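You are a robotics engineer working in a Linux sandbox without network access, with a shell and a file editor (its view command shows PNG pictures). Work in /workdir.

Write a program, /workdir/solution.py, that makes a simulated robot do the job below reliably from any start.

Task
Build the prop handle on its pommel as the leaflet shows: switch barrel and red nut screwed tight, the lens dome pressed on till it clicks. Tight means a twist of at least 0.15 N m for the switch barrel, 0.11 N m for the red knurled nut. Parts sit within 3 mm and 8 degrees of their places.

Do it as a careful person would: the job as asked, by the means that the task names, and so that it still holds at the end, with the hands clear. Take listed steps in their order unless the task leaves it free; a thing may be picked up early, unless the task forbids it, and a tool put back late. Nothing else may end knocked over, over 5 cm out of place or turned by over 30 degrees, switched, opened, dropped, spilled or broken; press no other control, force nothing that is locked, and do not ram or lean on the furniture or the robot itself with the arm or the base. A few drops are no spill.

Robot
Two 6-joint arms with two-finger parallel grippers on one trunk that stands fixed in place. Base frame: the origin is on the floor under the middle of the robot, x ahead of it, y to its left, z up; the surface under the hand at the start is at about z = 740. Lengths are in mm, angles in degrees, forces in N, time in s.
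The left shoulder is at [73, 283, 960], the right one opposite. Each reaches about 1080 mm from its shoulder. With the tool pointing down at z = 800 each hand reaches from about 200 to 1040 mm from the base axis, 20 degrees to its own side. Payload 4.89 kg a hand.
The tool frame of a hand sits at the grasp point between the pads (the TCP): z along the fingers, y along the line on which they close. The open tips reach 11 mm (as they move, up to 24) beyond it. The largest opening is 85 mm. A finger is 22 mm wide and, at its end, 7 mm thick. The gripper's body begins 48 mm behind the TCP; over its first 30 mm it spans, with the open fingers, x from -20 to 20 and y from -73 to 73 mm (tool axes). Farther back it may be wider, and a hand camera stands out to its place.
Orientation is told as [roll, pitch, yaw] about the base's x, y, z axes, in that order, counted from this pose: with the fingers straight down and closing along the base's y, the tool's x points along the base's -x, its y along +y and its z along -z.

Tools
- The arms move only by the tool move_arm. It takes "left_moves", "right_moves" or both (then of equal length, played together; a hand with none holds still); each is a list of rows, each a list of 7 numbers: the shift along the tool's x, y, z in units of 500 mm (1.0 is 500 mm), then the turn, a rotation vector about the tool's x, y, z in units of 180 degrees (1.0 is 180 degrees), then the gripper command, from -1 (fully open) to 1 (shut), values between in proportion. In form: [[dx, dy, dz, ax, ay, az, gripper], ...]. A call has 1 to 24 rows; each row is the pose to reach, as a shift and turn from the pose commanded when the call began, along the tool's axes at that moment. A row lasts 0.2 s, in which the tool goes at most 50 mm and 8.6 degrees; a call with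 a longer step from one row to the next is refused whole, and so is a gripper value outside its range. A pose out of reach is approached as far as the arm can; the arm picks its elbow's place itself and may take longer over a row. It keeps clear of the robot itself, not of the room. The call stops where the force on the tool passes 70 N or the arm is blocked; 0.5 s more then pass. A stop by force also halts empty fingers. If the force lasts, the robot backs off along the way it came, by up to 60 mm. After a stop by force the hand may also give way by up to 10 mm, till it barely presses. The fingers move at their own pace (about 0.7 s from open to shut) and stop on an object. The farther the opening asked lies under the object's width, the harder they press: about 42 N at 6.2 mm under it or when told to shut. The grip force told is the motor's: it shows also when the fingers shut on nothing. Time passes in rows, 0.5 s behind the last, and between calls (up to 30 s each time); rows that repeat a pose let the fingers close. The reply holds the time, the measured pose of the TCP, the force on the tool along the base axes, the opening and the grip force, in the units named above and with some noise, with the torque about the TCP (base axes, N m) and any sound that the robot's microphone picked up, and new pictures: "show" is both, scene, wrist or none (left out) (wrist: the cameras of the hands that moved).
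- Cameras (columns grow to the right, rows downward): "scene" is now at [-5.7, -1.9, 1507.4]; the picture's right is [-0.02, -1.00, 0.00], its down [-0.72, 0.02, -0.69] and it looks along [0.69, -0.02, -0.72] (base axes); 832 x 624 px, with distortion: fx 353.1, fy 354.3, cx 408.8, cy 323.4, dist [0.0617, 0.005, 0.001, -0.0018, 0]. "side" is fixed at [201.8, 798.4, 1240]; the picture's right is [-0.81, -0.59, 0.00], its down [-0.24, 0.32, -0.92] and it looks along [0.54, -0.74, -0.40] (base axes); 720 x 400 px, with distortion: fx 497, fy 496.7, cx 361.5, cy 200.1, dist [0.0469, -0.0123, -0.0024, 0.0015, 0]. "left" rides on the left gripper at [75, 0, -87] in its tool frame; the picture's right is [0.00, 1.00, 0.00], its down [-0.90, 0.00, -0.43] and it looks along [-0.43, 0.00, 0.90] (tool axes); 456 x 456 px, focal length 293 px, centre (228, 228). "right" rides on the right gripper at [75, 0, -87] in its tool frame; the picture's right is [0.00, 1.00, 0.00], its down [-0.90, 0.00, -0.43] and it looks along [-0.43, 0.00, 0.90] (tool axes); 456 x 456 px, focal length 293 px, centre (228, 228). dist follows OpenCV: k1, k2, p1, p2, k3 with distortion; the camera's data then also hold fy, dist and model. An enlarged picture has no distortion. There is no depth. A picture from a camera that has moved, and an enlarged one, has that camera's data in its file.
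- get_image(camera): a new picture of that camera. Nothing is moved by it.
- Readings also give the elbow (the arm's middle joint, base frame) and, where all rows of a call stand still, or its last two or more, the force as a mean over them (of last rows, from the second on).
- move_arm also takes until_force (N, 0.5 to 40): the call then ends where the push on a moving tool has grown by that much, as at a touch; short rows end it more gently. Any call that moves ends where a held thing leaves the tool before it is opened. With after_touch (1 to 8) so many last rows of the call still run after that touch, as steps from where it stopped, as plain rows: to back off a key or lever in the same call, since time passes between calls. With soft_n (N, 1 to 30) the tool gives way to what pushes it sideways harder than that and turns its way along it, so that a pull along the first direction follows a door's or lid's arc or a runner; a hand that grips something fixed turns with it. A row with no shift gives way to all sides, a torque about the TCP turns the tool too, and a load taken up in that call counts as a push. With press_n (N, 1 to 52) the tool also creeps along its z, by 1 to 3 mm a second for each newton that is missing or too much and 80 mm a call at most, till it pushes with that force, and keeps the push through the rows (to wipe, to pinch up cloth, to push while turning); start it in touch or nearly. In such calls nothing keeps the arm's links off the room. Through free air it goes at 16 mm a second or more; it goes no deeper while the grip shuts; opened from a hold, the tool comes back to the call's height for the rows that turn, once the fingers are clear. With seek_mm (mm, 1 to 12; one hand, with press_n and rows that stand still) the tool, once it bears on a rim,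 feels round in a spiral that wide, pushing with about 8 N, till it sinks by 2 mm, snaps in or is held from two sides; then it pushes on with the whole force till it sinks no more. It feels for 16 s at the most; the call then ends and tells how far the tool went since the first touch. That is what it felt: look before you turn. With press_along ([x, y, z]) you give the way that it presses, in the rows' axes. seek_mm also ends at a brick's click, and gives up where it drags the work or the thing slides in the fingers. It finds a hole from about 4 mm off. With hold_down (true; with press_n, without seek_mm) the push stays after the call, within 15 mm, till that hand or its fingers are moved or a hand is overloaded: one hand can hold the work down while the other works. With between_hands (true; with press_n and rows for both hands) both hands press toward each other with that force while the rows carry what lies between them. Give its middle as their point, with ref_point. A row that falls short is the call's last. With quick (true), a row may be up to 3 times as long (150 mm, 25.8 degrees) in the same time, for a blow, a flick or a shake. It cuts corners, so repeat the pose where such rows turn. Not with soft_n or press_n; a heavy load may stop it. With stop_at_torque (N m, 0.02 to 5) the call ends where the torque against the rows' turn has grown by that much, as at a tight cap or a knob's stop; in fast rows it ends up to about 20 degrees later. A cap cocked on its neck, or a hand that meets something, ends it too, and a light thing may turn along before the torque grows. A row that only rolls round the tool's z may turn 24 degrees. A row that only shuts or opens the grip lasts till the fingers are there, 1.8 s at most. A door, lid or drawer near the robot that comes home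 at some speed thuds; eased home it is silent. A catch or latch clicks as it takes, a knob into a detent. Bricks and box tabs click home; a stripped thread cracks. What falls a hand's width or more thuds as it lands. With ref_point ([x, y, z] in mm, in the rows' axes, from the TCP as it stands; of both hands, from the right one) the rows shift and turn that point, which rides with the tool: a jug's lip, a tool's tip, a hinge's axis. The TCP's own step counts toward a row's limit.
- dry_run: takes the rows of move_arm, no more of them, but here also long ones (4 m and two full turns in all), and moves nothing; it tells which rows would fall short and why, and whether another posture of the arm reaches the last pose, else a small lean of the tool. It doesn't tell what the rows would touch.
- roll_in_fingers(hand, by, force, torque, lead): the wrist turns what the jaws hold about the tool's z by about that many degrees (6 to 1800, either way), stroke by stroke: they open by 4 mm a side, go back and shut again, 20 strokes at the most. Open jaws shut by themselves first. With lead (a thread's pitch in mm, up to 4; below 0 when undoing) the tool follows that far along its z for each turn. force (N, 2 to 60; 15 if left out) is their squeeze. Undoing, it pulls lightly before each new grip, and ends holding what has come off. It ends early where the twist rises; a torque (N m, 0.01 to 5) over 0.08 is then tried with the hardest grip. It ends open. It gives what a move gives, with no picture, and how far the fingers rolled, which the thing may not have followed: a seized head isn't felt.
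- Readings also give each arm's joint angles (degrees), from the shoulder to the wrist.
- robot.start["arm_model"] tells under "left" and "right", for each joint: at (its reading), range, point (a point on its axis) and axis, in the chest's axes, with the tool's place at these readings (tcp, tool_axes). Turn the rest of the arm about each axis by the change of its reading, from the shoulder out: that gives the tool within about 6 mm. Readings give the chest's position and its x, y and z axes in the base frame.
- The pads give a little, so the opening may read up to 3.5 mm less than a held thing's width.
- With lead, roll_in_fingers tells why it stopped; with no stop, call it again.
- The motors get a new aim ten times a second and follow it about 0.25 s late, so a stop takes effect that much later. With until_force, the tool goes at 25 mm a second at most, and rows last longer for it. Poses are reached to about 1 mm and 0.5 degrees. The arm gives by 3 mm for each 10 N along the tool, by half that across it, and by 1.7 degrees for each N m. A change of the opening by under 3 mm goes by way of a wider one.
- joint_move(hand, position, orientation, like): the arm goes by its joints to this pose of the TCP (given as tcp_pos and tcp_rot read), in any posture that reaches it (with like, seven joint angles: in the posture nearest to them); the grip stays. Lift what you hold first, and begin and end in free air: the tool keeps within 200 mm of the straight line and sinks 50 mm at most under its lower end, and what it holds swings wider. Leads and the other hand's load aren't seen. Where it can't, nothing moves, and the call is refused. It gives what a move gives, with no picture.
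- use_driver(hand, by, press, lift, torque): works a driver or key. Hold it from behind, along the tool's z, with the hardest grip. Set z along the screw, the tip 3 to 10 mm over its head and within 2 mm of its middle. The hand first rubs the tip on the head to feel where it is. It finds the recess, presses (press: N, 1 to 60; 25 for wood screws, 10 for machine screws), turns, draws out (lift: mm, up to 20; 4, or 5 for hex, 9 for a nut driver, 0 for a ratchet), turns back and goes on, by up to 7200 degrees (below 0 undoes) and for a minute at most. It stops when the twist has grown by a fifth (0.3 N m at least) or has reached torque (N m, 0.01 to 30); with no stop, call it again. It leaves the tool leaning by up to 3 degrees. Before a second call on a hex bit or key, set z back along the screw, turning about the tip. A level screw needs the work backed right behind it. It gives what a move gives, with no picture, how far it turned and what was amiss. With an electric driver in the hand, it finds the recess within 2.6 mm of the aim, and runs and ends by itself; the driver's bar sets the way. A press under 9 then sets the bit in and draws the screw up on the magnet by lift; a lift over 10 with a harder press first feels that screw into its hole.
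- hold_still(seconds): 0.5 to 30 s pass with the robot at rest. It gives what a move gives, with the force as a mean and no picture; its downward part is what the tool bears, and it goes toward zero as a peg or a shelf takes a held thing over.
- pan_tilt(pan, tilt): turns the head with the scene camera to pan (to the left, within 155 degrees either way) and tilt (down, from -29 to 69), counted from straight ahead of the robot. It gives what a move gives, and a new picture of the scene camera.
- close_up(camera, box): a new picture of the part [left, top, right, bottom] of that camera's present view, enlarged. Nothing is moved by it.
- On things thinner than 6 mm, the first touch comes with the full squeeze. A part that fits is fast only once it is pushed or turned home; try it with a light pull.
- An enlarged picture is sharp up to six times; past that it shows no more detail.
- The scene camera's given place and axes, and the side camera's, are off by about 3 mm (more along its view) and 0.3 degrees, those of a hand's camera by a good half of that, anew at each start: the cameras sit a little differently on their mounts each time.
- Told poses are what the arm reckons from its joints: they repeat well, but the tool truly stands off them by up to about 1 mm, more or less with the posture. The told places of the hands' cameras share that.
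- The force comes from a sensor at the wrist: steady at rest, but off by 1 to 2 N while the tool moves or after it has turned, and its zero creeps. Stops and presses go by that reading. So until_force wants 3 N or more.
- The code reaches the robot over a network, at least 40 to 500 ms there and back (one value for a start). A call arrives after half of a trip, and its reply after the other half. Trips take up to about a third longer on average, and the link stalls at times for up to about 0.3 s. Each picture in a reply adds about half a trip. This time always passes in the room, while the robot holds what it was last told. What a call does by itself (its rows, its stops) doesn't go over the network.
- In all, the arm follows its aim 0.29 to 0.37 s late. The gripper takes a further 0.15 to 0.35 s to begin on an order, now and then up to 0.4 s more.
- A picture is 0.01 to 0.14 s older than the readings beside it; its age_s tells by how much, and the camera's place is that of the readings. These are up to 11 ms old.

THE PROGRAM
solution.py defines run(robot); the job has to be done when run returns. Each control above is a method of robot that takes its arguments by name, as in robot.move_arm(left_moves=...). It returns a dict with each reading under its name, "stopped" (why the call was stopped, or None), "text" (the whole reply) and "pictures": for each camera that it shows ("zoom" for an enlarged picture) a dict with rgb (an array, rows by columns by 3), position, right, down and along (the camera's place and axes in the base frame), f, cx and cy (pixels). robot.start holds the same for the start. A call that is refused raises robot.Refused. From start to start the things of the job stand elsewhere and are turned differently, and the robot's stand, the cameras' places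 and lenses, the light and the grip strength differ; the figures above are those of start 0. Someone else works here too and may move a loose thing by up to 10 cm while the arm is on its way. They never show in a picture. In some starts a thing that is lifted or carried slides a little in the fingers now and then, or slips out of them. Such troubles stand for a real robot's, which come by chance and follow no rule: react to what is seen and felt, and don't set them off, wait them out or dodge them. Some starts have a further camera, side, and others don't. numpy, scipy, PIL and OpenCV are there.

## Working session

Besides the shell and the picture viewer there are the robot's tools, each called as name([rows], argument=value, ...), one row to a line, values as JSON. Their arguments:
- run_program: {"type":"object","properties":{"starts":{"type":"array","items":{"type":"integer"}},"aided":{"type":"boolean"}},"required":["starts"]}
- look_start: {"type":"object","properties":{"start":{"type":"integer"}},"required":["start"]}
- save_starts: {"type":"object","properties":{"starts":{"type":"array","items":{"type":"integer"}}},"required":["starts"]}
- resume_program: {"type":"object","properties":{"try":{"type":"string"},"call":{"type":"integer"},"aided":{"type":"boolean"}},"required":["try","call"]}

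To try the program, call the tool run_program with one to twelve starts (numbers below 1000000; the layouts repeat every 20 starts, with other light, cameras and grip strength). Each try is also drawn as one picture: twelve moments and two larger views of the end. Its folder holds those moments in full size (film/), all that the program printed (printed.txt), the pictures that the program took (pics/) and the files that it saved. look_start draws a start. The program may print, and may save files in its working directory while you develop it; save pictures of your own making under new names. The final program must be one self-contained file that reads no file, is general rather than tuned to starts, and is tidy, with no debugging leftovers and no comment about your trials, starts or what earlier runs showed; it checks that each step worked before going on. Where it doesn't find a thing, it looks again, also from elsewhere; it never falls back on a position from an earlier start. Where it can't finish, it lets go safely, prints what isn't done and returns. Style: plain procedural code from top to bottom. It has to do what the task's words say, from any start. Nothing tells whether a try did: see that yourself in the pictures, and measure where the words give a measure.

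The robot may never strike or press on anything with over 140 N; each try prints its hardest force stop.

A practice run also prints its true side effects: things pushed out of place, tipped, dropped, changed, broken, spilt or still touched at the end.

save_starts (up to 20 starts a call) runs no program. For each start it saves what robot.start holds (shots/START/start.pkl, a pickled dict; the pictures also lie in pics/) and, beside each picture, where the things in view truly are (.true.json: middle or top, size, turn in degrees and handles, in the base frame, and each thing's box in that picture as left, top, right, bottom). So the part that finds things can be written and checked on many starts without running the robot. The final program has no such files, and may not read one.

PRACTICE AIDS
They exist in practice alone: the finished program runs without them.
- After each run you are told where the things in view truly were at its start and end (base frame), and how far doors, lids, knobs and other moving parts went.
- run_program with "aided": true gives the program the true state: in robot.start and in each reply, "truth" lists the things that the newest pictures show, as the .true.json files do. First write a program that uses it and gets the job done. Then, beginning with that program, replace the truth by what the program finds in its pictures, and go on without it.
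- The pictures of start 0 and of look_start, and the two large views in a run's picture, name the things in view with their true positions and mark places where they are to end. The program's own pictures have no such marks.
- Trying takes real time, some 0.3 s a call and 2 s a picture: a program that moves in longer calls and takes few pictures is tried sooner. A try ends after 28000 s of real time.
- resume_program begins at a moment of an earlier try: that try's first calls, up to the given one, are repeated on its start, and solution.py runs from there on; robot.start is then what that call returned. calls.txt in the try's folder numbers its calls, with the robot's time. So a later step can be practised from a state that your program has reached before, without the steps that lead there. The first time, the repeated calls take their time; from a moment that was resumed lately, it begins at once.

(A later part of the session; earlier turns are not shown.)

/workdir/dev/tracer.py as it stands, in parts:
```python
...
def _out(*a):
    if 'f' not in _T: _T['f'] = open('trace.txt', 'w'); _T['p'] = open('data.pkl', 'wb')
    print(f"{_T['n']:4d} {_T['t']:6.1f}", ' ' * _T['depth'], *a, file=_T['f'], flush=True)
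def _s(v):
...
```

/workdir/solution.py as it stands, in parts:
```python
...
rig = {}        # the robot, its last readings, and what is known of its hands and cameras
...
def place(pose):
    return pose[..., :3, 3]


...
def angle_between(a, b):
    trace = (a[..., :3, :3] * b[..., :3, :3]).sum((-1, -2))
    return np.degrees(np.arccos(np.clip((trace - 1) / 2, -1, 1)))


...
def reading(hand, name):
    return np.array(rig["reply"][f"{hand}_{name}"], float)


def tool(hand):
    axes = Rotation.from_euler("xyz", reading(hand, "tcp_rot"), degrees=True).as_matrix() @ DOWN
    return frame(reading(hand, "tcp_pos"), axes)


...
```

```bash
cd /workdir && cat src/f_fasten.py src/g_run.py dev/make.py dev/tracer.py
```

```text
# ---------------------------------------------------------------- fastening

def wind(hand, pose, centre, start, end, step, lead=0, **options):
    """Turns a tool pose clockwise about the rod, from one angle to another. True unless it was stopped."""
    marks = np.linspace(start, end, int(abs(end - start) / 165) + 2)
    for a, b in zip(marks, marks[1:]):
        angles = np.linspace(a, b, int(abs(b - a) / step) + 2)
        if not play(hand, raised(swung(pose, centre, -angles), (start - angles) * lead / 360), **options):
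            return False
    return True


def start_thread(hand):
    """Gives the held barrel its first turn under a light push, so that it stays on the rod."""
    play(hand, [tool(hand)] * 4, press_n=6)
    pose = tool(hand)
    wind(hand, pose, place(pose @ rig["held"][hand][1]), 0, 165 - wrist_roll(hand, pose), 8, press_n=6)


def twist(hand, centre):
    """The torque on the tool about the rod, against a clockwise turn."""
    lever = place(tool(hand)) - centre
    return (reading(hand, "ft_torque") + np.cross(lever / 1000, reading(hand, "contact_force")))[2]


def tighten(hand, pose, centre, sweep):
    """Turns what lies between the open fingers in small steps until it is tight, as the torque on letting go shows."""
    opening, angle = rig["gap"][hand], 8
    wind(hand, pose, centre, 0, angle, 4)
    while angle < sweep:
        rest = twist(hand, centre)
        set_fingers(hand, SHUT)
        for angle in range(angle + 2, sweep + 2, 2):
            wind(hand, pose, centre, angle - 2, angle, 2)
            if twist(hand, centre) - rest > TIGHT + 0.05:
                break
        held = twist(hand, centre)
        set_fingers(hand, opening)
        if held - twist(hand, centre) > TIGHT:
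            return True
    return False


def run_down(hand, kind):
    """Spins the barrel or the nut down its thread from above. The open fingers stay round it; returns their pose."""
    if kind == BARREL:
        centre, squeeze = sight(hand, rod_outline, frame(rod_tip() + 2 * Z), DOWN) - 10 * Z, SHUT
    else:
        nut = sight(hand, partial(part_outline, NUT), raised(world["built"][-1][1], 4), DOWN, (20, 28, 55), 3)
        centre, squeeze = nut + (fingertip(width(NUT)) - 2.5) * Z, width(NUT) - 3
    pose = frame(centre, DOWN)
    pose = swung(pose, centre, wrist_roll(hand, pose))
    set_fingers(hand, width(kind) + 10)
    move(hand, raised(pose, 45))
    if feel(hand, pose) > 2.5:
        raise RuntimeError(f"the fingers do not get round the {kind}")
    for _ in range(TURNS[kind] + 2):
        wind(hand, pose, centre, wrist_roll(hand, tool(hand)), -160, 23)
        set_fingers(hand, squeeze)
        if not holding(hand, width(kind)):
            raise RuntimeError(f"the fingers have lost the {kind}")
        free = wind(hand, pose, centre, -160, 160, 15, PITCH, stop_at_torque=0.08)
        pose = raised(pose, -(wrist_roll(hand, tool(hand)) + 160) * PITCH / 360)
        set_fingers(hand, width(kind) + 10)
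        if not free:
            break
    wind(hand, pose, centre, wrist_roll(hand, tool(hand)), 0, 23)
    return pose


def reach_in(sweep):
    """Leans a hand in beside the rod, with its open fingers round the newest part and clear of its lug or switch."""
    kind, pose = world["built"][-1]
    size = 2 * PARTS[kind]["radius"]
    spin, lean = np.array(list(product((0, 15, -15, 180, 165, 195), (-30, 30, -42, 42)))).T
    goals = pose @ frame(axes=about(Z, spin) @ about(Y, lean) @ DOWN)
    goals = goals @ frame((PARTS[kind]["height"] / 3 - 3 - fingertip(size)) * Z)
    passed = np.array([goals @ frame(-90 * Z), *(swung(goals, place(pose), -a) for a in (0, sweep / 2, sweep))])
    options = []
    for hand in SIDE:
        room = clearance(hand, passed, hand_spheres(size, size + SPARE_GAP), obstacles(hand, 2, pose)).min(0)
        options += [(cost, hand, k) for k, cost in enumerate(effort(hand, goals)) if room[k] > 1]
    if not options:
        raise RuntimeError(f"neither hand gets at the {kind}")
    _, hand, k = min(options)
    set_fingers(hand, size + SPARE_GAP)
    travel(hand, passed[0, k])
    if feel(hand, goals[k], 5) > 2.5:
        draw_back(hand)
        raise RuntimeError(f"the fingers do not get round the {kind}")
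    return hand, goals[k]


def draw_back(hand):
    move(hand, tool(hand) @ frame(-90 * Z), 25)


def screw_tight(kind):
    for _ in range(4):
        hand = nearer_hand(rod_tip())
        pose = run_down(hand, kind)
        tight = kind == NUT and tighten(hand, pose, place(pose), 70)
        move(hand, raised(tool(hand), 50), 25)
        seated = inspect(hand)
        if kind == BARREL:
            hand, pose = reach_in(50)
            tight = tighten(hand, pose, place(seated), 50)
            draw_back(hand)
        if tight:
            return
    raise RuntimeError(f"the {kind} does not get tight")


def aim_lug(hand):
    """Checks the collar's lug, and turns the collar where it points astray."""
    for _ in range(3):
        pose = inspect(hand)
        error = wrap(yaw(pose) - FACING[COLLAR])
        if abs(error) < 3.5:
            return
        hand, goal = reach_in(error)
        set_fingers(hand, SHUT)
        wind(hand, goal, place(pose), 0, error, 3)
        set_fingers(hand, width(COLLAR) + SPARE_GAP)
        draw_back(hand)
    raise RuntimeError("the collar's lug points astray")


def press_dome():
    """Presses on the dome with the shut fingertips, harder each time, until it clicks."""
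    hand, pose = nearer_hand(rod_tip()), world["built"][-1][1]
    top = sight(hand, partial(part_outline, DOME), raised(pose, 2), DOWN, (16, 28, 55)) + PARTS[DOME]["height"] / 2 * Z
    touch = frame(top + fingertip(SHUT) * Z, DOWN)
    set_fingers(hand, SHUT)
    move(hand, raised(touch, 8), 15)
    feel(hand, raised(touch, -4), 1.5, 5)
    for force in (20, 30, 40, 50):
        play(hand, [tool(hand)] * 6, press_n=force)
        clicked = any(sound in rig["reply"]["text"].partition("heard")[2] for sound in ("snap", "click"))
        if clicked:
            break
    move(hand, raised(touch, 20), 10)
    if not clicked:
        raise RuntimeError("the lens dome did not click")


# ---------------------------------------------------------------- the job

def build(kind):
    """Puts the next part on, unless it is on already, and makes sure that it sits as it should."""
    hand = nearer_hand(rod_tip())
    if len(world["built"]) == world["done"]:
        hand = fetch(kind)
        thread_on(hand)
    if kind in TURNS:
        screw_tight(kind)
    elif kind == COLLAR:
        aim_lug(hand)
    elif kind == DOME:
        press_dome()
    else:
        inspect(hand)


def clear_hands():
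    """Puts back what a hand still holds, opens the fingers and takes both hands out of the way."""
    for hand, (kind, grip, origin) in list(rig["held"].items()):
        if reading(hand, "finger_gap") > 3:
            put_down(hand, origin)
            continue
        if norm((place(tool(hand) @ grip) - rod_tip())[:2]) < 8 and kind not in LEAD_IN:
            enter_built(kind)
        let_go(hand)
    for hand in SIDE:
        if reading(hand, "gripper_force") > 5:
            set_fingers(hand, min(reading(hand, "finger_gap") + SPARE_GAP, OPEN))
        park(hand)


def run(robot):
    rig.update(robot=robot, reply=robot.start, gap=dict.fromkeys(SIDE, OPEN), lens={}, held={})
    world.clear()
    world.update(built=[], loose=[], absent=[], done=0, setbacks=0)
    surveyed = False
    while world["done"] < len(ORDER) and world["setbacks"] < 8:
        try:
            if "board" not in world:
                for hand in SIDE:
                    calibrate(hand)
                    move(hand, parking(hand))
                    calibrate(hand)
                find_board()
            if not surveyed:
                clear_hands()
                survey()
                surveyed = True
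            build(ORDER[world["done"]])
            world.update(absent=[], done=world["done"] + 1, setbacks=0)
        except (RuntimeError, robot.Refused) as trouble:
            print(f"At the {ORDER[world['done']]}: {trouble}.")
            world["setbacks"] += 1
            surveyed = False
    try:
        if "board" in world:
            clear_hands()
    except (RuntimeError, robot.Refused) as trouble:
        print(f"The hands are not clear: {trouble}.")
    missing = ORDER[world["done"]:]
    print("Not done: " + ", ".join(missing) + "." if missing else "The prop handle is built.")
import sys,glob
s=''.join(open(f).read().rstrip()+'\n\n\n' for f in sorted(glob.glob('/workdir/src/*.py'))).rstrip()+'\n'
if sys.argv[1:]!=['final']:
    s+=f"\n_RESUME={('/workdir/runs/'+sys.argv[1]+'.pkl') if sys.argv[1:] else None!r}; _STEPS={sys.argv[2] if sys.argv[2:] else 16}\n"+open('/workdir/dev/tracer.py').read()
open('/workdir/solution.py','w').write(s)
compile(s,'s','exec')


import pickle as _pk, traceback as _tb, time as _time, sys as _sys
np.set_printoptions(precision=2, suppress=True, linewidth=220)
cv2.setNumThreads(1)
_T = dict(depth=0, n=0, t=0, pics=0)
def _out(*a):
    if 'f' not in _T: _T['f'] = open('trace.txt', 'w'); _T['p'] = open('data.pkl', 'wb')
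    print(f"{_T['n']:4d} {_T['t']:6.1f}", ' ' * _T['depth'], *a, file=_T['f'], flush=True)
def _s(v):
    if isinstance(v, np.ndarray):
        if v.shape == (4, 4): return f"<{v[0,3]:.1f} {v[1,3]:.1f} {v[2,3]:.1f} t{min(tilt(v),180-tilt(v)):.1f}{'v' if tilt(v)>90 else ''} y{yaw(v):.0f}>"
        return str(v.round(2)) if v.size <= 3 else '..'
    if isinstance(v, dict): return f"#{v.get('id')}" if 'rgb' in v else _s([v.get(k) for k in ('kind', 'pose', 'score')])
    if isinstance(v, (list, tuple)): return '(' + ' '.join(_s(x) for x in v[:6]) + ')'
    if isinstance(v, (float, np.floating)): return f'{v:.2f}'
    if callable(v): return '.'
    return str(v)
def _slim(v):
    if isinstance(v, dict) and 'rgb' in v: return {k: v.get(k) for k in ('id', 'camera', 'f', 'centre')}
    if isinstance(v, list): return [_slim(x) for x in v]
    return None if callable(v) else v
def _wrap(name, before=False, quiet=False):
    f = globals()[name]
    def g(*a, **k):
        if _T.get('quiet'): return f(*a, **k)
        if before: _out(name, *map(_s, a))
        _T['depth'] += 1; _T['quiet'] = quiet; t0 = _time.process_time()
        try: r = f(*a, **k)
        except Exception as e:
            if not hasattr(e, 'told'): e.told = 1; _out('!!', name, repr(e)[:300])
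            raise
        finally: _T['depth'] -= 1; _T['quiet'] = False
        if name in ('hand_view', 'scene_view'):
            r['id'] = _T['n']; cv2.imwrite(f"v{_T['n']:04d}.png", r['rgb'][:, :, ::-1]); _pk.dump(('view', _T['n'], _slim(r), dict(world)), _T['p']); _T['p'].flush()
            return r
        if name in ('fit', 'recognise', 'find_marker'): _pk.dump((name, _T['n'], _sys._getframe(1).f_code.co_name, [_slim(x) for x in a], k, r), _T['p']); _T['p'].flush()
        if name == 'fit': _out('fit', _s(a[1]), _s(r), 'd', _s(place(r[0] - a[2])))
        elif name == 'feel': _out('feel', _s(r), _s(tool(a[0])), 'err', _s(place(tool(a[0]) - a[1])), 'F', reading(a[0], 'contact_force'))
        elif name == 'set_fingers':
            if reading(a[0], 'gripper_force') > 3: _out('grip', reading(a[0], 'finger_gap'), reading(a[0], 'gripper_force'), 'F', reading(a[0], 'contact_force'))
        elif name == 'find_parts': _out('parts', *[f"{p['kind'][:3]}{place(p['pose'])[:2].round().astype(int).tolist()}t{tilt(p['pose']):.0f}:{p['score']:.2f}" for p in world['loose']])
        elif name == 'plan_grasp': _out('plan', _s(r), 'grip', _s(inv(r[1]) @ a[0]['pose']), posture(r[0], r[1])['angles'].round(), f'{_time.process_time()-t0:.1f}s')
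        elif name == 'wind':
            if abs(a[4] - a[3]) > 8 and k: _out('wind', r, _s(tool(a[0])), 'F', reading(a[0], 'contact_force'), reading(a[0], 'ft_torque')[2])
        elif name == 'twist': _T.setdefault('tw', []).append(round(float(r), 2))
        elif name == 'tighten': _out('tighten', r, _T.pop('tw'))
        elif not before: _out(name, *map(_s, a[:2]), '->', _s(r))
        return r
    globals()[name] = g
for _n in 'build survey pick put_down line_up thread_on look_in_hand inspect run_down reach_in press_dome clear_hands'.split(): _wrap(_n, True)
for _n in 'fit recognise find_marker find_parts plan_grasp'.split(): _wrap(_n, quiet=True)
for _n in 'hand_view scene_view feel set_fingers wind twist tighten'.split(): _wrap(_n)
class _Robot:
    def __init__(s, r): s._r = r; s.start = r.start; s.Refused = r.Refused
    def __getattr__(s, n):
        def f(**kw):
            try: r = getattr(s._r, n)(**kw)
            finally: _T['n'] += 1
            _T['t'] = r.get('t', _T['t'])
            if n == 'move_arm':
                extra = [l[:150] for l in r['text'].split('\n') if l.strip() and not l.startswith(('t:', 'left_', 'right_', 'chest', 'head', 'right joints', 'left joints')) and 'as much as was asked' not in l and 'torque grew' not in l]
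                if extra: _out('>>', *extra)
                if 'press_n' in kw:
                    h = 'left' if 'left_moves' in kw else 'right'; _out('press', kw['press_n'], kw.get('seek_mm', ''), r[h + '_tcp_pos'], r[h + '_contact_force'])
            return r
        return f
_build = build
def build(kind):
    _out('state'); _pk.dump(({k: v for k, v in rig.items() if k not in ('robot', 'reply')}, world), open(f"state{_T['n']}.pkl", 'wb'))
    return _build(kind)
_run = run
def run(robot):
    _out('start')
    try:
        if _RESUME:
            r, w = _pk.load(open(_RESUME, 'rb')); _T['n'] = int(_RESUME.split('state')[-1][:-4]); robot = _Robot(robot)
            rig.update(r, robot=robot, reply=robot.hold_still(seconds=.5)); world.update(w)
            for _ in range(_STEPS):
                if world['done'] < 16: build(ORDER[world['done']]); world['done'] += 1
            clear_hands()
        else: _run(_Robot(robot))
    except Exception:
        _out(_tb.format_exc()); print('CRASH')
    _out('end')
```

```bash
cd /workdir && cat src/b_vision.py
```

```text
# ---------------------------------------------------------------- fitting outlines to pictures

def make_view(rgb, camera, f, centre):
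    """A pinhole picture with its colour gradients, scaled by the picture's own grain."""
    tone = cv2.GaussianBlur(np.sqrt(rgb.astype(np.float32) + 8), (0, 0), 0.9)
    tone = 1.5 * tone - 0.5 * tone.mean(2, keepdims=True)
    gx, gy = cv2.Sobel(tone, -1, 1, 0), cv2.Sobel(tone, -1, 0, 1)
    grain = np.median(norm(np.hypot(gx[::3, ::3], gy[::3, ::3]), axis=2)) + 0.05
    return dict(rgb=rgb, camera=camera, f=f, centre=np.subtract(centre, 0.5), gx=gx / grain, gy=gy / grain,
                grey=np.median(rgb[::4, ::4], (0, 1)) + 1)


def project(view, points):
    local = apply(inv(view["camera"]), points)
    return view["centre"] + view["f"] * local[..., :2] / np.maximum(local[..., 2:], 1)


def sample(image, pixels):
    pixels = np.asarray(pixels, np.float32)
    return cv2.remap(image, pixels[..., 0], pixels[..., 1], cv2.INTER_LINEAR, borderMode=cv2.BORDER_REPLICATE)


def sight_axes(view, point):
    """Axes with z along the line of sight to a point and x level."""
    along = unit(point - place(view["camera"]))
    across = unit(np.cross(along, Z + 1e-6 * X))
    return np.column_stack([across, np.cross(along, across), along])


def edge_table(view, points, directions, reach):
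    """For each outline point and each shift across the outline: the nearest picture edge and its strength."""
    pixels = project(view, points)
    tangent = unit(project(view, points + 0.1 * directions) - pixels)[:, None]
    normal = tangent[..., ::-1] * (1, -1)
    shifts = np.arange(-reach - 1, reach + 2.0)
    probe = pixels[:, None] + shifts[:, None] * normal
    gx, gy = (sum(sample(view[g], probe + k * tangent) for k in (-2, 0, 2)) / 3 for g in ("gx", "gy"))
    across, along = (norm(gx * d[..., :1] + gy * d[..., 1:], axis=2) for d in (normal, tangent))
    a, b, c = across[:, :-2], across[:, 1:-1], across[:, 2:]
    peak = (b > a) & (b >= c) & (b > 1.5) & (along[:, 1:-1] < 0.5 * b)
    offset = np.where(peak, shifts[1:-1] + 0.5 * (a - c) / np.minimum(a - 2 * b + c, -1e-6), 0)
    strength = np.where(peak, b * b / (b * b + 9), 0)
    index = np.arange(b.shape[1])
    before = np.maximum.accumulate(np.where(peak, index, -9999), 1)
    after = np.minimum.accumulate(np.where(peak, index, 9999)[:, ::-1], 1)[:, ::-1]
    nearest = np.clip(np.where(index - before < after - index, before, after), 0, index[-1])
    return normal[:, 0], np.take_along_axis(offset, nearest, 1), np.take_along_axis(strength, nearest, 1)


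def match_edges(shifts, offset, strength, width):
    """How far each shifted outline point is from its nearest edge, and the weight of that match."""
    rows, reach = np.arange(len(offset)), offset.shape[1] // 2
    columns = np.clip(np.rint(shifts).astype(int) + reach, 0, 2 * reach)
    miss = offset[rows, columns] - shifts
    return miss, strength[rows, columns] * np.exp(-0.5 * (miss / width) ** 2)


def fit(outline, views, guess, spread, axes=np.eye(3), rounds=3, tries=30):
    """The pose that lays an outline on the edges in the views, and the share of it that lies on edges.

    spread: how far the guess may be off, along and about the three axes.
    """
    basis = np.kron(np.eye(2), axes.T) * np.array(spread)[:, None]
    state, pose = np.zeros(6), guess
    for width in [*0.45 ** np.arange(rounds - 1), 0.1]:
        seen = []
        for view in views:
            edges = outline(apply(inv(pose), place(view["camera"])))
            points, directions = apply(pose, edges[:, :3]), edges[:, 3:] @ pose[:3, :3].T
            pixels = project(view, points)
            motion = basis[:, None, :3] + np.cross(np.radians(basis[:, None, 3:]), points - place(pose))
            flow = (project(view, points + 0.001 * motion) - pixels) * 1000
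            inside = ((pixels > 2) & (pixels < np.subtract(view["rgb"].shape[1::-1], 3))).all(1)
            if inside.sum() > max(5, 0.4 * len(inside)):
                seen.append((view, points[inside], directions[inside], flow[:, inside]))
        if not seen:
            return pose, 0.0
        size = width * np.sqrt(np.mean([(flow ** 2).sum(0).mean() for *_, flow in seen]))
        tables = []
        for view, points, directions, flow in seen:
            normal, *table = edge_table(view, points, directions, int(np.clip(3 * size + 4, 6, 110)))
            tables.append([normal, (flow * normal).sum(2).T, *table])
        normal, slope, offset, strength = map(np.concatenate, zip(*tables))
        squares = (slope[:, :, None] * slope[:, None]).reshape(-1, 36)
        steps = np.vstack([np.zeros(6), rng.normal(size=(tries - 1, 6)) * width])
        for k in range(14):
            blur = np.geomspace(1.5, max(1.5, 0.6 * size), tries)[:, None] ** max(0, 1 - k / 10)
            miss, weight = match_edges(steps @ slope.T, offset, strength, blur)
            pull = blur ** 2 * len(slope) / 100
            stiffness = (weight @ squares).reshape(-1, 6, 6) + pull[..., None] * np.eye(6)
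            load = (weight * miss) @ slope - pull * (state + steps)
            steps += np.linalg.solve(stiffness, load[..., None])[..., 0]
        weight = match_edges(steps @ slope.T, offset, strength, 1)[1]
        best = np.argmax(weight.mean(1) - 0.005 * ((state + steps) ** 2).sum(1))
        state = state + steps[best]
        change = state @ basis
        pose = frame(place(guess) + change[:3], turn(change[3:]) @ guess[:3, :3])
    return pose, np.sqrt(abs(det(normal.T * weight[best] @ normal)) / (det(normal.T @ normal) + 1))


def best_of(results):
    return max(results, key=lambda result: result[1])


# ---------------------------------------------------------------- recognising parts

def tint_match(view, kind, points):
    """How well the picture has a part's colour at these points, from 0 to 1."""
    colours = (sample(view["rgb"], project(view, points)[None])[0] + 4.0) / (view["grey"] + 4)
    seen = colours / colours.mean(1, keepdims=True) - 1
    wanted = np.subtract(PARTS[kind]["tint"], 1)
    depth = np.clip(seen @ wanted / (wanted @ wanted + 1e-9), 0.65, 1.4)
    match = 1 / (1 + (norm(seen - depth[:, None] * wanted, axis=1) / (0.2 + 0.1 * norm(wanted) ** 2)) ** 4)
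    darkest, brightest = {NECK: (0, 0.9), WHITE: (0.9, 99)}.get(kind, (0, 99))
    return np.mean(match * np.where((colours.mean(1) > darkest) & (colours.mean(1) < brightest), 1, 0.5))


def likely_kinds(view, point, kinds):
    """Those of the kinds whose colour shows round a point."""
    disc = point + np.vstack([arc(radius, 0, 2)[:, :3] for radius in (3, 6, 9)])
    return [kind for kind in dict.fromkeys(kinds) if kind == BARREL or tint_match(view, kind, disc) > 0.25]


def off_board(point):
    """How far outside the board's outline a point lies; below zero inside it."""
    x, y, _ = apply(inv(world["board"]), point)
    return max(BOARD_X[0] - x, x - BOARD_X[1], abs(y) - BOARD_Y)


def edge_maps(view, point, half):
    """Edge strength round a point for eight directions, at one pixel to the mm."""
    scale = view["f"] / norm(point - place(view["camera"]))
    rows, columns = np.mgrid[-half:half + 1, -half:half + 1]
    plane = apply(frame(point, sight_axes(view, point)), np.dstack([columns, rows, 0 * rows]))
    patch = sample(cv2.GaussianBlur(view["rgb"], (0, 0), 0.3 * scale), project(view, plane))
    patch = make_view(patch, frame(), 1, (0, 0))
    channel = np.hypot(patch["gx"], patch["gy"]).argmax(2)[..., None]
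    gx, gy = (np.take_along_axis(patch[g], channel, 2)[..., 0] for g in ("gx", "gy"))
    level = np.median(np.hypot(gx, gy)[half - 40:half + 40, half - 40:half + 40]) + 0.01
    thin = cv2.Canny(*(np.clip(g * 20 / level, -2e4, 2e4).astype(np.int16) for g in (gx, gy)), 20, 30, L2gradient=True)
    strength = thin * (1 - 1 / (1 + (gx ** 2 + gy ** 2) / (3 * level) ** 2))
    maps = [strength * np.maximum(0, -np.cos(2 * np.arctan2(gy, gx) - k * np.pi / 4)) ** 2 for k in range(8)]
    return np.array([cv2.blur(cv2.dilate(m, np.ones((3, 3))), (3, 3)) for m in maps]).astype(np.uint8)


def rough_poses(view, kind, near, slack):
    """Slides a part's outline, in every attitude, over the picture: the best upright pose and two others."""
    half = slack + (130 if kind == BARREL else 40)
    windows = sliding_window_view(edge_maps(view, near, half), (2 * slack + 1,) * 2, (1, 2))[..., ::2, ::2]
    axes, depth = sight_axes(view, near), norm(near - place(view["camera"]))
    level = np.degrees(np.arccos(axes[2, 2]))
    spins = np.arange(0, 360, 4 if kind == BARREL else 15)
    found = []
    for lean in np.arange(level % 12, 180, 12):
        if lean < min(level, 84) and kind not in (BARREL, EMITTER, DOME):
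            continue
        edges = part_outline(kind, about(X, -lean) @ (0, 0, -depth), 3)
        ends = [(edges[:, :3] + k * edges[:, 3:]) @ about(X, lean).T for k in (0, 0.1)]
        spot, ahead = (np.outer(np.exp(1j * np.radians(spins)), p @ (1, 1j, 0) / (1 + p[:, 2] / depth)) for p in ends)
        direction = np.rint(np.angle(ahead - spot) * 8 / np.pi).astype(int) % 8
        row, column = (np.clip(np.rint(v).astype(int) + half - slack, 0, 2 * (half - slack))
                       for v in (spot.imag, spot.real))
        for spin, votes in zip(spins, windows[direction, row, column].sum(1, np.uint16)):
            y, x = np.multiply(np.unravel_index(votes.argmax(), votes.shape), 2) - slack
            found.append((votes.max() / len(edges), lean, spin, x, y, 0))
    found = np.array(found)
    poses = frame(near, axes) @ frame(found[:, 3:], about(Z, found[:, 2]) @ about(X, found[:, 1]))
    chosen = [poses[tilt(poses).argmin()]]
    found[(tilt(poses) > 112) & (kind == BARREL), 0] = 0
    for _ in range(2):
        found[poses[:, :3, 2] @ chosen[-1][:3, 2] > np.cos(np.radians(14)), 0] = 0
        chosen.append(poses[found[:, 0].argmax()])
    return chosen


def settled(view, kind, pose):
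    """Slides a pose along the line of sight until the part rests on the holder, the board or the table."""
    points = apply(pose, hull(kind))
    lowest = points[:, 2].min()
    foot = points[points[:, 2] < lowest + 0.5].mean(0)
    ray = place(pose) - place(view["camera"])
    shifts = []
    for level in (HOLDER_TOP, BOARD_TOP, 0):
        shift = ray * (world["board"][2, 3] + level - lowest) / ray[2]
        on_holder, outside = norm((foot + shift - place(world["board"]))[:2]) < 45, off_board(foot + shift)
        if {HOLDER_TOP: on_holder, BOARD_TOP: outside < 3, 0: outside > 3}[level]:
            shifts.append(shift)
    shift = min(shifts, key=norm, default=np.zeros(3))
    return frame(shift) @ pose if norm(shift) < 0.06 * norm(ray) - 4 else pose


def find_marker(view, kind, pose):
    """Turns a pose about its own axis until x points at the lug or the switch; also tells how well that shows."""
    results = [(pose, 0)]
    for guess in pose @ frame(axes=about(Z, np.arange(0, 360, 20))):
        if kind == BARREL:
            plate = apply(guess, list(product([21], (-5, 5), (-8, -5, 10, 13))))
            facing = unit(apply(inv(guess), place(view["camera"]))[:2] - (21, 0))[0]
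            if facing < 0.2 or tint_match(view, BRASS, plate) < 0.35:
                continue
        results.append(fit(partial(marker_outline, kind), [view], guess, (0.1, 0.1, 0.2, 0, 0, 7), pose[:3, :3], 2, 10))
    found, score = best_of(results)
    return frame(place(pose), found[:3, :3]), score


def recognise(view, kind, near, slack):
    """The pose in which a part of this kind best explains the picture round a point, and how well it does."""
    outline, axes, results = partial(part_outline, kind), sight_axes(view, near), []
    for guess, freedom in zip(rough_poses(view, kind, near, slack), (0, 6, 6)):
        pose, score = fit(outline, [view], guess, (1.5, 1.5, 6, freedom, freedom, freedom), axes, tries=16)
        if tilt(pose) > 90 and kind not in (BARREL, EMITTER, DOME):
            pose = pose @ frame(axes=about(X, 180))
        pose = settled(view, kind, upright(pose) if tilt(pose) < 6 else pose)
        if kind == COLLAR and score > 0.3:
            pose, lug = find_marker(view, kind, pose)
            score = 0.65 * score + 0.35 * lug
        propped = kind == BARREL or -10 < off_board(place(pose)) < 28 or abs(tilt(pose) - 90) < 8
        score -= 0 if tilt(pose) < 6 else 0.04 if propped else 0.12
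        side_on, face_on = norm(pose[:3, 2] @ axes[:, :2]), abs(pose[:3, 2] @ axes[:, 2])
        score *= min(1, 0.5 + 1.5 * side_on if kind == BARREL else 0.65 + PARTS[kind]["height"] / 70 + face_on)
        results.append((pose, score * min(1, 0.2 + 1.2 * tint_match(view, kind, apply(pose, 0.6 * hull(kind))))))
    return best_of(results)


def running_median(image, axis, reach=36):
    index = np.arange(image.shape[axis])
    return np.median([image.take(index + k, axis, mode="clip") for k in range(-reach, reach + 1, 6)], 0)


def busy_spots(view):
    """Points just over the table where something stands out from the board and the table top."""
    board = world["board"]
    xs, ys = np.mgrid[TABLE_X[0] - 20:TABLE_X[1]:2, -TABLE_Y:TABLE_Y:2]
    grid = apply(board, np.dstack([xs, ys, 0 * xs + 16]))
    pixels = project(view, grid)
    tone = cv2.GaussianBlur(np.log(sample(view["rgb"], pixels) + np.float32(15)), (0, 0), 0.7)
    tone = 2.5 * tone - 1.5 * tone.mean(2, keepdims=True)
    contrast = np.min([norm(tone - running_median(tone, axis), axis=2) for axis in (0, 1)], 0)
    free = np.zeros(view["rgb"].shape[:2], np.uint8)
    free[8:-8, 8:-8] = 1
    known = [apply(world["leaflet"], leaflet_corners() * (1.1, 1.05, 1.05) - 12 * X)]
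    for radius, top in ((48, HOLDER_TOP + 1), (20, stack_top() - board[2, 3]), (6, rod_tip()[2] - board[2, 3])):
        known.append(apply(board, np.vstack([arc(radius, height, 3)[:, :3] for height in (BOARD_TOP, top)])))
    for points in known:
        cv2.fillConvexPoly(free, cv2.convexHull(np.clip(project(view, points), -3e4, 3e4).astype(np.int32)), 0)
    density = cv2.GaussianBlur(np.clip(contrast * 5 - 0.5, 0, 1) * sample(free, pixels), (0, 0), 6)
    peaks = (density == cv2.dilate(density, np.ones((11, 11)))) & (density > 0.12)
    return grid[peaks][np.argsort(-density[peaks])][:26]


def find_parts(view, kinds):
    """Looks for loose parts of these kinds. Each place and each part goes to its most convincing sighting."""
    fresh = []
    for spot in busy_spots(view):
        for kind in likely_kinds(view, spot, kinds):
            pose, score = recognise(view, kind, spot + 12 * Z * (kind == BARREL), 24 if kind == BARREL else 14)
            if score > 0.3 and all(k != kind or norm(point - place(pose)) > 20 for k, point in world["absent"]):
                fresh.append(dict(kind=kind, pose=pose, score=score))
    known, world["loose"] = world["loose"], []
    for sightings, wanted in ((fresh + known, still_loose()), (fresh, [kind for kind in kinds if kind != BARREL])):
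        for part in sorted(sightings, key=lambda part: -part["score"]):
            across = sight_axes(view, place(part["pose"]))[:, :2]
            apart = all(norm(place(part["pose"] - taken["pose"]) @ across) > 18 for taken in world["loose"])
            if apart and part["kind"] in wanted:
                wanted.remove(part["kind"])
                world["loose"].append(part)


def still_loose():
    return ORDER[len(world["built"]):]


def stack_top():
    return place(world["board"])[2] + POMMEL_TOP + sum(PARTS[kind]["height"] for kind, _ in world["built"])


def rod_tip():
    for kind, pose in world["built"]:
        if kind == BARREL:
            return place(pose) + BARREL_TIP * Z
    return place(world["board"]) + ROD_TIP * Z
```

```bash
cd /workdir && cat src/d_look.py; cat dev/sub.py
```

```text
# ---------------------------------------------------------------- looking round

def wood_spot(picture):
    """Roughly where the wooden holder stands on the table, by its colour."""
    xs, ys = np.mgrid[520:980:2, -300:300:2]
    grid = np.dstack([xs, ys, np.full(xs.shape, TABLE_HEIGHT + HOLDER_TOP)])
    colours = sample(picture["rgb"], scene_pixels(picture, grid)) + 1.0
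    colours /= np.median(colours, (0, 1))
    warmth = cv2.blur(np.clip(colours[..., 0] - colours[..., 2], 0, 0.6), (35, 35))
    return grid.reshape(-1, 3)[warmth.argmax()] - HOLDER_TOP * Z


def table_view():
    """The head's view of the whole table, and where it shows the board."""
    for pan, down in ((0, 46), (12, 52), (-12, 40)):
        picture = rig["robot"].pan_tilt(pan=pan, tilt=down)["pictures"]["scene"]
        guess = world["board"] if "board" in world else frame(wood_spot(picture))
        view = scene_view(picture, apply(guess, list(product((-300, 340), (-TABLE_Y, 0, TABLE_Y), [0]))))
        board, score = fit(board_outline, [view], guess, (10, 10, 4, 0.3, 0.3, 1.5), rounds=5, tries=120)
        if score > 0.35:
            return view, board
    raise RuntimeError("the board with the holder is not in sight")


def viewpoints(axes, offset):
    """Two tool poses, leaning back a little, that have the rod's tip at an offset to the one side and to the other."""
    at_tip = frame(rod_tip(), about(Y, -6) @ axes)
    return np.array([at_tip @ frame(np.multiply(offset, (-1, side, -1))) for side in (1, -1)])


def sight(hand, outline, guess, axes, offset=(12, 28, 50), spread=2):
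    """The place of something at the rod's tip, from two viewpoints."""
    views = []
    for go, pose in zip((travel, move), viewpoints(axes, offset)):
        go(hand, pose)
        views.append(hand_view(hand, apply(guess, outline(1000 * Z + X)[:, :3]), 8 + 3 * spread))
    found, score = fit(outline, views, guess, (spread, spread, spread, 0.1, 0.1, 0), rounds=4, tries=60)
    if score < 0.3:
        raise RuntimeError("the rod's tip is not in sight")
    return place(found)


def nearer_hand(point):
    return "left" if point[1] > 0 else "right"


def find_board():
    """Finds the board with the head, and then its exact place and height from the rod's tip."""
    rough = world["board"] = upright(table_view()[1])
    try:
        tip = sight(nearer_hand(rod_tip()), rod_outline, frame(rod_tip()), DOWN, (16, 30, 65), 5)
    finally:
        del world["board"]
    world["board"] = frame(tip - ROD_TIP * Z, rough[:3, :3])


def survey():
    """Looks over the whole table for the leaflet and the loose parts."""
    for hand in SIDE:
        park(hand)
    view, board = table_view()
    view["camera"] = world["board"] @ inv(board) @ view["camera"]
    if "leaflet" not in world:
        edges = lines(leaflet_corners() * (0.4, 1, 0.4), 4)
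        guesses = [world["board"] @ frame((185, y, 0)) for y in range(-150, 151, 50)]
        world["leaflet"] = best_of(fit(lambda eye: edges, [view], guess, (20, 25, 0, 0, 0, 5), rounds=5)
                                   for guess in guesses)[0]
    for part in world["loose"]:
        part["score"] = 0.35
    find_parts(view, still_loose())


def sightings_of(kind):
    return sorted((part for part in world["loose"] if part["kind"] == kind), key=lambda part: -part["score"])


def vantage(point, least):
    """A hand, and a free pose from which it sees a point from at least so far away."""
    spin, lean, back = np.array(list(product(range(0, 360, 30), (0, -20, -40), (least, least + 120)))).T
    poses = frame(point, about(Z, spin) @ about(Y, lean) @ DOWN) @ frame(np.outer(-back, Z))
    options = []
    for hand in SIDE:
        free = clearance(hand, poses, hand_spheres(SHUT, OPEN), obstacles(hand)) > 15
        options += [(cost, hand, k) for k, cost in enumerate(effort(hand, poses) + back / 100) if free[k]]
    _, hand, k = min(options, default=(0, nearer_hand(point), None))
    return hand, parking(hand) if k is None else poses[k]


def locate(kind):
    """The surest sighting of a loose part. If there is none, the head looks again, and then the hands search."""
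    if not sightings_of(kind):
        survey()
    for y, x in product((-130, -390, 130, 390), (120, -110, 330)):
        if sightings_of(kind):
            break
        point = apply(world["board"], (x, y, 0))
        hand, lookout = vantage(point, 300)
        set_fingers(hand, OPEN)
        travel(hand, lookout)
        find_parts(hand_view(hand, point, 170), [kind])
    if not sightings_of(kind):
        world["absent"] = []
        raise RuntimeError(f"no {kind} is in sight")
    return sightings_of(kind)[0]


def look_at(hand, part):
    """Measures a loose part from close by. False if it has to be seen from another side first."""
    kind, near = part["kind"], place(part["pose"])
    view = hand_view(hand, apply(part["pose"], hull(kind)), 32)
    pose, score = best_of(recognise(view, kind, near, slack) for slack in (10, 30))
    rivals = set(likely_kinds(view, place(pose), still_loose())) - {kind, BARREL} if kind != BARREL else []
    if score < 0.35 or any(recognise(view, rival, place(pose), 8)[1] > score + 0.03 for rival in rivals):
        forget(part)
        world["absent"].append((kind, near))
        raise RuntimeError(f"the {kind} is not where it was seen")
    part.update(pose=pose, score=1)
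    if kind != BARREL:
        return True
    part["pose"], switch = find_marker(view, kind, pose)
    if switch < 0.3:
        x, y, _ = apply(inv(pose), place(view["camera"]))
        part["pose"] = pose @ frame(axes=about(Z, np.degrees(np.arctan2(y, x)) + 140))
    return switch >= 0.3 or tilt(pose) > 25


def forget(part):
    world["loose"] = [kept for kept in world["loose"] if kept is not part]


def look_in_hand(hand):
    """Measures how the held part sits in the fingers by now."""
    kind, grip, origin = rig["held"][hand]
    pose = tool(hand)
    view = hand_view(hand, apply(pose @ grip, hull(kind)), 16)
    outline, spin = partial(part_outline, kind, marker=kind in FACING), 3 if kind in FACING else 1
    (near, score), (far, far_score) = (
        fit(outline, [view], pose @ grip, (slide, 0.5, slide, 1, 2 * slide, spin), pose[:3, :3], 4, 60)
        for slide in (1, 4))
    if max(score, far_score) < 0.25 or not holding(hand, width(kind)):
        raise RuntimeError(f"the {kind} has slipped")
    rig["held"][hand] = kind, inv(pose) @ (far if far_score > score + 0.06 else near), origin
    return rig["held"][hand][1]


def holding(hand, size):
    return abs(reading(hand, "finger_gap") - size + 0.5) < 2.5


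def inspect(hand):
    """Checks that the newest part sits on the stack, and measures where its lug or switch points."""
    kind, pose = world["built"][-1]
    lookouts = frame(rod_tip() + 45 * Z, about(Z, (0, 70, -70, 140, -140)) @ about(Y, -20) @ DOWN) @ frame(-14 * X)
    seen = False
    for lookout in lookouts[clearance(hand, lookouts, hand_spheres(SHUT, OPEN), obstacles(hand)) > 5]:
        travel(hand, lookout)
        view = hand_view(hand, apply(pose, hull(kind)), 20)
        found, score = fit(partial(part_outline, kind), [view], pose, (1, 1, 2, 0.5, 0.5, 0), rounds=4)
        if score > 0.3 and norm(place(found - pose)) < 8:
            seen = True
            found, marker = find_marker(view, kind, found) if kind in FACING else (found, 1)
            if marker > 0.3:
                world["built"][-1] = kind, frame(place(pose), about(Z, yaw(found)))
                return found
    if not seen and kind not in LEAD_IN:
        world["built"].pop()
    raise RuntimeError(f"the {kind} does not show in its place")


import re
def sub(f,a,b,n=1):
    p=f'/workdir/src/{f}.py'; s=open(p).read(); assert s.count(a)>=1,('missing',a); assert n==0 or s.count(a)==n,(s.count(a),a); open(p,'w').write(s.replace(a,b))
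def redef(f,text):
    """replace top-level functions by name; new ones go after the previously replaced one"""
    p=f'/workdir/src/{f}.py'; s=open(p).read(); pos=len(s)
    for part in re.split(r'(?m)^(?=def )',text):
        if not part.strip(): continue
        name=re.match(r'def (\w+)',part)[1]; part=part.rstrip()+'\n\n\n'
        m=re.search(rf'(?ms)^def {name}\(.*?(?=^\S|\Z)',s)
        a,b=m.span() if m else (pos,pos)
        s=s[:a]+part+s[b:]; pos=a+len(part)
    open(p,'w').write(s)
def undef(f,*names):
    p=f'/workdir/src/{f}.py'; s=open(p).read()
    for name in names:
        s,n=re.subn(rf'(?ms)^def {name}\(.*?(?=^\S|\Z)','',s); assert n==1,name
    open(p,'w').write(s)
```

```bash
cd /workdir && awk '$1>=440 && $1<=480' runs/012_start2/trace.txt | cut -c1-220; sed -n 455,480p runs/012_start2/calls.txt | cut -c1-250; ls runs/012_start2 | grep -v '^v[0-9]' | tr '\n' ' '
```

```text
 440  836.4     fit (#438 #440) (<688.8 -52.8 999.4 t0.0 y-0> 0.52) d [ 0.02 -0.69  0.06]
 440  836.4     look_in_hand right
 441  836.4      fit (#441) (<679.8 -82.6 1026.5 t6.2 y-80> 0.67) d [-0.32  0.13  0.51]
 441  836.4      fit (#441) (<679.8 -82.6 1026.5 t6.2 y-80> 0.67) d [-0.33  0.13  0.53]
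 444  843.8    feel 0 <689.0 -53.0 1015.1 t0.3v y150> err [-0.05 -0.03  0.98] F [ 0.1 -0.1 -0.8]
 445  846.9    feel 0 <689.3 -52.7 963.5 t0.3v y150> err [ 0.25  0.27 -0.62] F [-0.3 -0.4 -0.3]
 447  850.5   inspect right
 449  852.6    fit (#449) (<688.7 -52.4 944.8 t0.1 y0> 0.68) d [-0.11 -0.22  0.49]
 449  852.6  state
 449  852.6  build white ring
 449  852.6   pick (white ring <690.3 -115.2 754.4 t0.0 y-99> 0.77)
 449  852.6    plan (right <690.4 -124.2 775.7 t0.0v y-89> True) grip <-9.0 0.0 21.3 t0.0v y10> [ 14.   0.   0. -76.] 0.2s
 452  862.0    !! pick RuntimeError('the right arm fell short')
 452  862.0  clear_hands
 453  865.6   !! clear_hands RuntimeError('the right arm fell short')
 453  865.6  clear_hands
 454  866.9  survey
 458  868.2   fit (#458) (<687.4 -51.9 738.6 t0.2 y-0> 0.88) d [-1.32  0.28 -0.72]
 458  868.2   parts red[657, -194]t0:0.82 len[721, -422]t49:0.82 fla[654, -365]t0:0.81 whi[690, -115]t0:0.77
 458  868.2  state
 458  868.2  build white ring
 458  868.2   pick (white ring <690.4 -115.2 754.4 t0.0 y-99> 0.77)
 458  868.2    plan (right <690.4 -124.2 775.7 t0.0v y-89> True) grip <-9.0 0.0 21.3 t0.0v y10> [ 14.   0.   0. -76.] 0.2s
 459  875.5    !! pick RuntimeError('the right arm fell short')
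 459  875.5  clear_hands
 460  879.0   !! clear_hands RuntimeError('the right arm fell short')
 460  879.0  clear_hands
 461  880.4  survey
 465  881.7   fit (#465) (<687.5 -51.9 738.6 t0.2 y-0> 0.88) d [-1.31  0.29 -0.71]
 465  881.7   parts len[721, -422]t48:0.84 red[657, -194]t0:0.84 fla[654, -365]t0:0.81 whi[690, -115]t0:0.76
 465  881.7  state
 465  881.7  build white ring
 465  881.7   pick (white ring <690.3 -115.2 754.4 t0.0 y-99> 0.76)
 465  881.7    plan (right <692.0 -124.0 775.7 t0.0v y-79> True) grip <-9.0 0.0 21.3 t0.0v y20> [ 14.   0.   0. -86.] 0.1s
 467  891.1    !! pick RuntimeError('the right arm fell short')
 467  891.1  clear_hands
 468  894.9   !! clear_hands RuntimeError('the right arm fell short')
 468  894.9  clear_hands
 469  896.2  survey
 473  897.6   fit (#473) (<687.5 -51.8 738.6 t0.2 y-0> 0.88) d [-1.29  0.32 -0.72]
 473  897.6   parts red[657, -194]t0:0.84 len[722, -422]t50:0.81 fla[654, -365]t0:0.81 whi[690, -115]t0:0.76
 473  897.6  state
 473  897.6  build white ring
 473  897.6   pick (white ring <690.4 -115.2 754.4 t0.0 y-99> 0.76)
 473  897.6    plan (right <690.4 -124.2 775.7 t0.0v y-89> True) grip <-9.0 0.0 21.3 t0.0v y10> [ 14.   0.   0. -76.] 0.1s
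 474  905.1    !! pick RuntimeError('the right arm fell short')
 474  905.1  clear_hands
 475  908.7   !! clear_hands RuntimeError('the right arm fell short')
 475  908.7  clear_hands
 475  908.7  end
455 868.2 s pan_tilt
456 868.7 s close_up
457 869.2 s close_up
458 869.7 s close_up
459 875.5 s move_arm
460 879.0 s move_arm
461 880.4 s move_arm
462 881.7 s pan_tilt
463 882.2 s close_up
464 882.7 s close_up
465 883.2 s close_up
466 887.4 s move_arm
467 891.1 s move_arm
468 894.9 s move_arm
469 896.2 s move_arm
470 897.6 s pan_tilt
471 898.1 s close_up
472 898.6 s close_up
473 899.0 s close_up
474 905.1 s move_arm
475 908.7 s move_arm
calls.txt data.pkl film film.png pics printed.txt solution.py state114.pkl state135.pkl state157.pkl state178.pkl state19.pkl state199.pkl state221.pkl state306.pkl state394.pkl state408.pkl state428.pkl state449.pkl state458.pkl state465.pkl state473.pkl state50.pkl state72.pkl state93.pkl trace.txt 
```

```bash
cd /workdir && python - <<'E'
p='dev/tracer.py'; s=open(p).read()
s=s.replace("""            if not hasattr(e, 'told'): e.told = 1; _out('!!', name, repr(e)[:300])""","""            if not hasattr(e, 'told'):
                e.told = 1; _out('!!', name, repr(e)[:300])
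                if name == 'move': _out(_s(tool(a[0])), 'goal', _s(a[1]), reading(a[0], 'joint angles'))""")
s=s.replace("""        elif name == 'twist':""","""        elif name == 'move':
            e = norm(place(tool(a[0]) - a[1])), angle_between(tool(a[0]), a[1])
            if e[0] > 2 or e[1] > 1: _out('move err', _s(e), _s(tool(a[0])), 'goal', _s(a[1]))
        elif name == 'twist':""")
s=s.replace("'hand_view scene_view feel","'move hand_view scene_view feel")
open(p,'w').write(s)
E
python dev/make.py 012_start2/state449 1
cat >> solution.py <<'E'
_run2=run
def run(robot):
    _run2(robot)
    for k in range(3):
        rig['reply']=robot.hold_still(seconds=.5); _out(_s(tool('right')), reading('right','joint angles'))
    print(rig['reply']['text'])
E
```

```text
(no output)
```

resume_program(try="012_start2", call=449)

```text
start 2: the program ran to its end; ended at 867 s after 7 calls; force stops 0; side effects: sh barrel is still touched; sh glow is still touched; picture: runs/013_start2/film.png
truly, at the start (base frame, mm): belt collar middle [571.0, 354.0, 745.0], turned 16.0 degrees; leather grip ring middle [776.0, -130.0, 760.0], turned 103.0 degrees; brass spacer middle [634.0, 220.0, 755.0], turned 144.0 degrees; leather grip ring middle [552.0, 97.0, 760.0], turned -39.0 degrees; brass spacer middle [469.0, -89.0, 744.0], turned -90.0 degrees; leather grip ring middle [754.0, 169.0, 760.0], turned 106.0 degrees; brass spacer middle [763.0, 16.0, 755.0], turned 11.0 degrees; leather grip ring middle [647.0, 109.0, 760.0], turned 69.0 degrees; blue guard middle [591.0, -92.0, 755.0], turned -140.0 degrees; green light ring middle [481.0, -299.0, 744.0], turned -72.0 degrees; finned neck middle [579.0, -431.0, 747.0], turned -62.0 degrees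; white ring middle [690.0, -115.0, 755.0], turned -65.0 degrees; flared emitter middle [654.0, -365.0, 760.0], turned -165.0 degrees; switch barrel middle [761.0, -210.0, 806.0], turned -79.0 degrees; red knurled nut middle [657.0, -194.0, 757.0], turned -142.0 degrees; green lens dome middle [724.0, -424.0, 753.0], turned -69.0 degrees
truly, at the end (base frame, mm): belt collar middle [689.0, -58.0, 781.0], turned -91.0 degrees; leather grip ring middle [690.0, -51.0, 794.0], turned 108.0 degrees; brass spacer middle [689.0, -50.0, 833.0], turned 110.0 degrees; leather grip ring middle [690.0, -51.0, 846.0], turned -54.0 degrees; brass spacer middle [691.0, -49.0, 859.0], turned -103.0 degrees; leather grip ring middle [689.0, -52.0, 820.0], turned 87.0 degrees; brass spacer middle [689.0, -50.0, 807.0], turned 8.0 degrees; leather grip ring middle [691.0, -49.0, 872.0], turned 53.0 degrees; blue guard middle [690.0, -49.0, 885.0], turned -149.0 degrees; green light ring middle [692.0, -46.0, 934.0], turned -105.0 degrees; finned neck middle [692.0, -46.0, 945.0], turned -10.0 degrees; white ring middle [690.0, -115.0, 755.0], turned -65.0 degrees; flared emitter middle [654.0, -365.0, 760.0], turned -165.0 degrees; switch barrel middle [690.0, -48.0, 945.0], turned -53.0 degrees; red knurled nut middle [657.0, -194.0, 757.0], turned -142.0 degrees; green lens dome middle [724.0, -425.0, 753.0], turned -72.0 degrees
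CRASH
t: 867.2
left_tcp_pos: [480.6, 320.2, 1290.8]
left_tcp_rot: [0.2, -0.1, -0.2]
left_contact_force: [0.6, -1.4, 2.4]
left_mean force: [0.43, -1.32, 2.26]
left_ft_torque: [0.24, 0.1, 0.03]
left_finger_gap: 52.0
left_gripper_force: 0.0
left_joint angles: [-4.6, -6.8, 0.0, 74.2, 67.5, 90.2, -4.8]
left_elbow: [10.0, 409.0, 1382.1]
right_tcp_pos: [689.9, -112.2, 843.8]
right_tcp_rot: [-0.3, -2.4, 90.8]
right_contact_force: [-2.9, -2.8, 22.1]
right_mean force: [-2.9, -2.97, 22.1]
right_ft_torque: [1.43, -0.29, 0.19]
right_finger_gap: 45.6
right_gripper_force: 0.0
right_joint angles: [14.2, 37.0, 0.0, 86.4, 124.2, 87.7, -76.5]
right_elbow: [306.0, -350.2, 1299.2]
chest position: [-0.6, -0.1, 959.8]
chest axes: [[1.0, 0.0, 0.0006], [0.0, 1.0, 0.0001], [-0.0006, -0.0001, 1.0]]
head pan, tilt: [0.1, 46.1]
```

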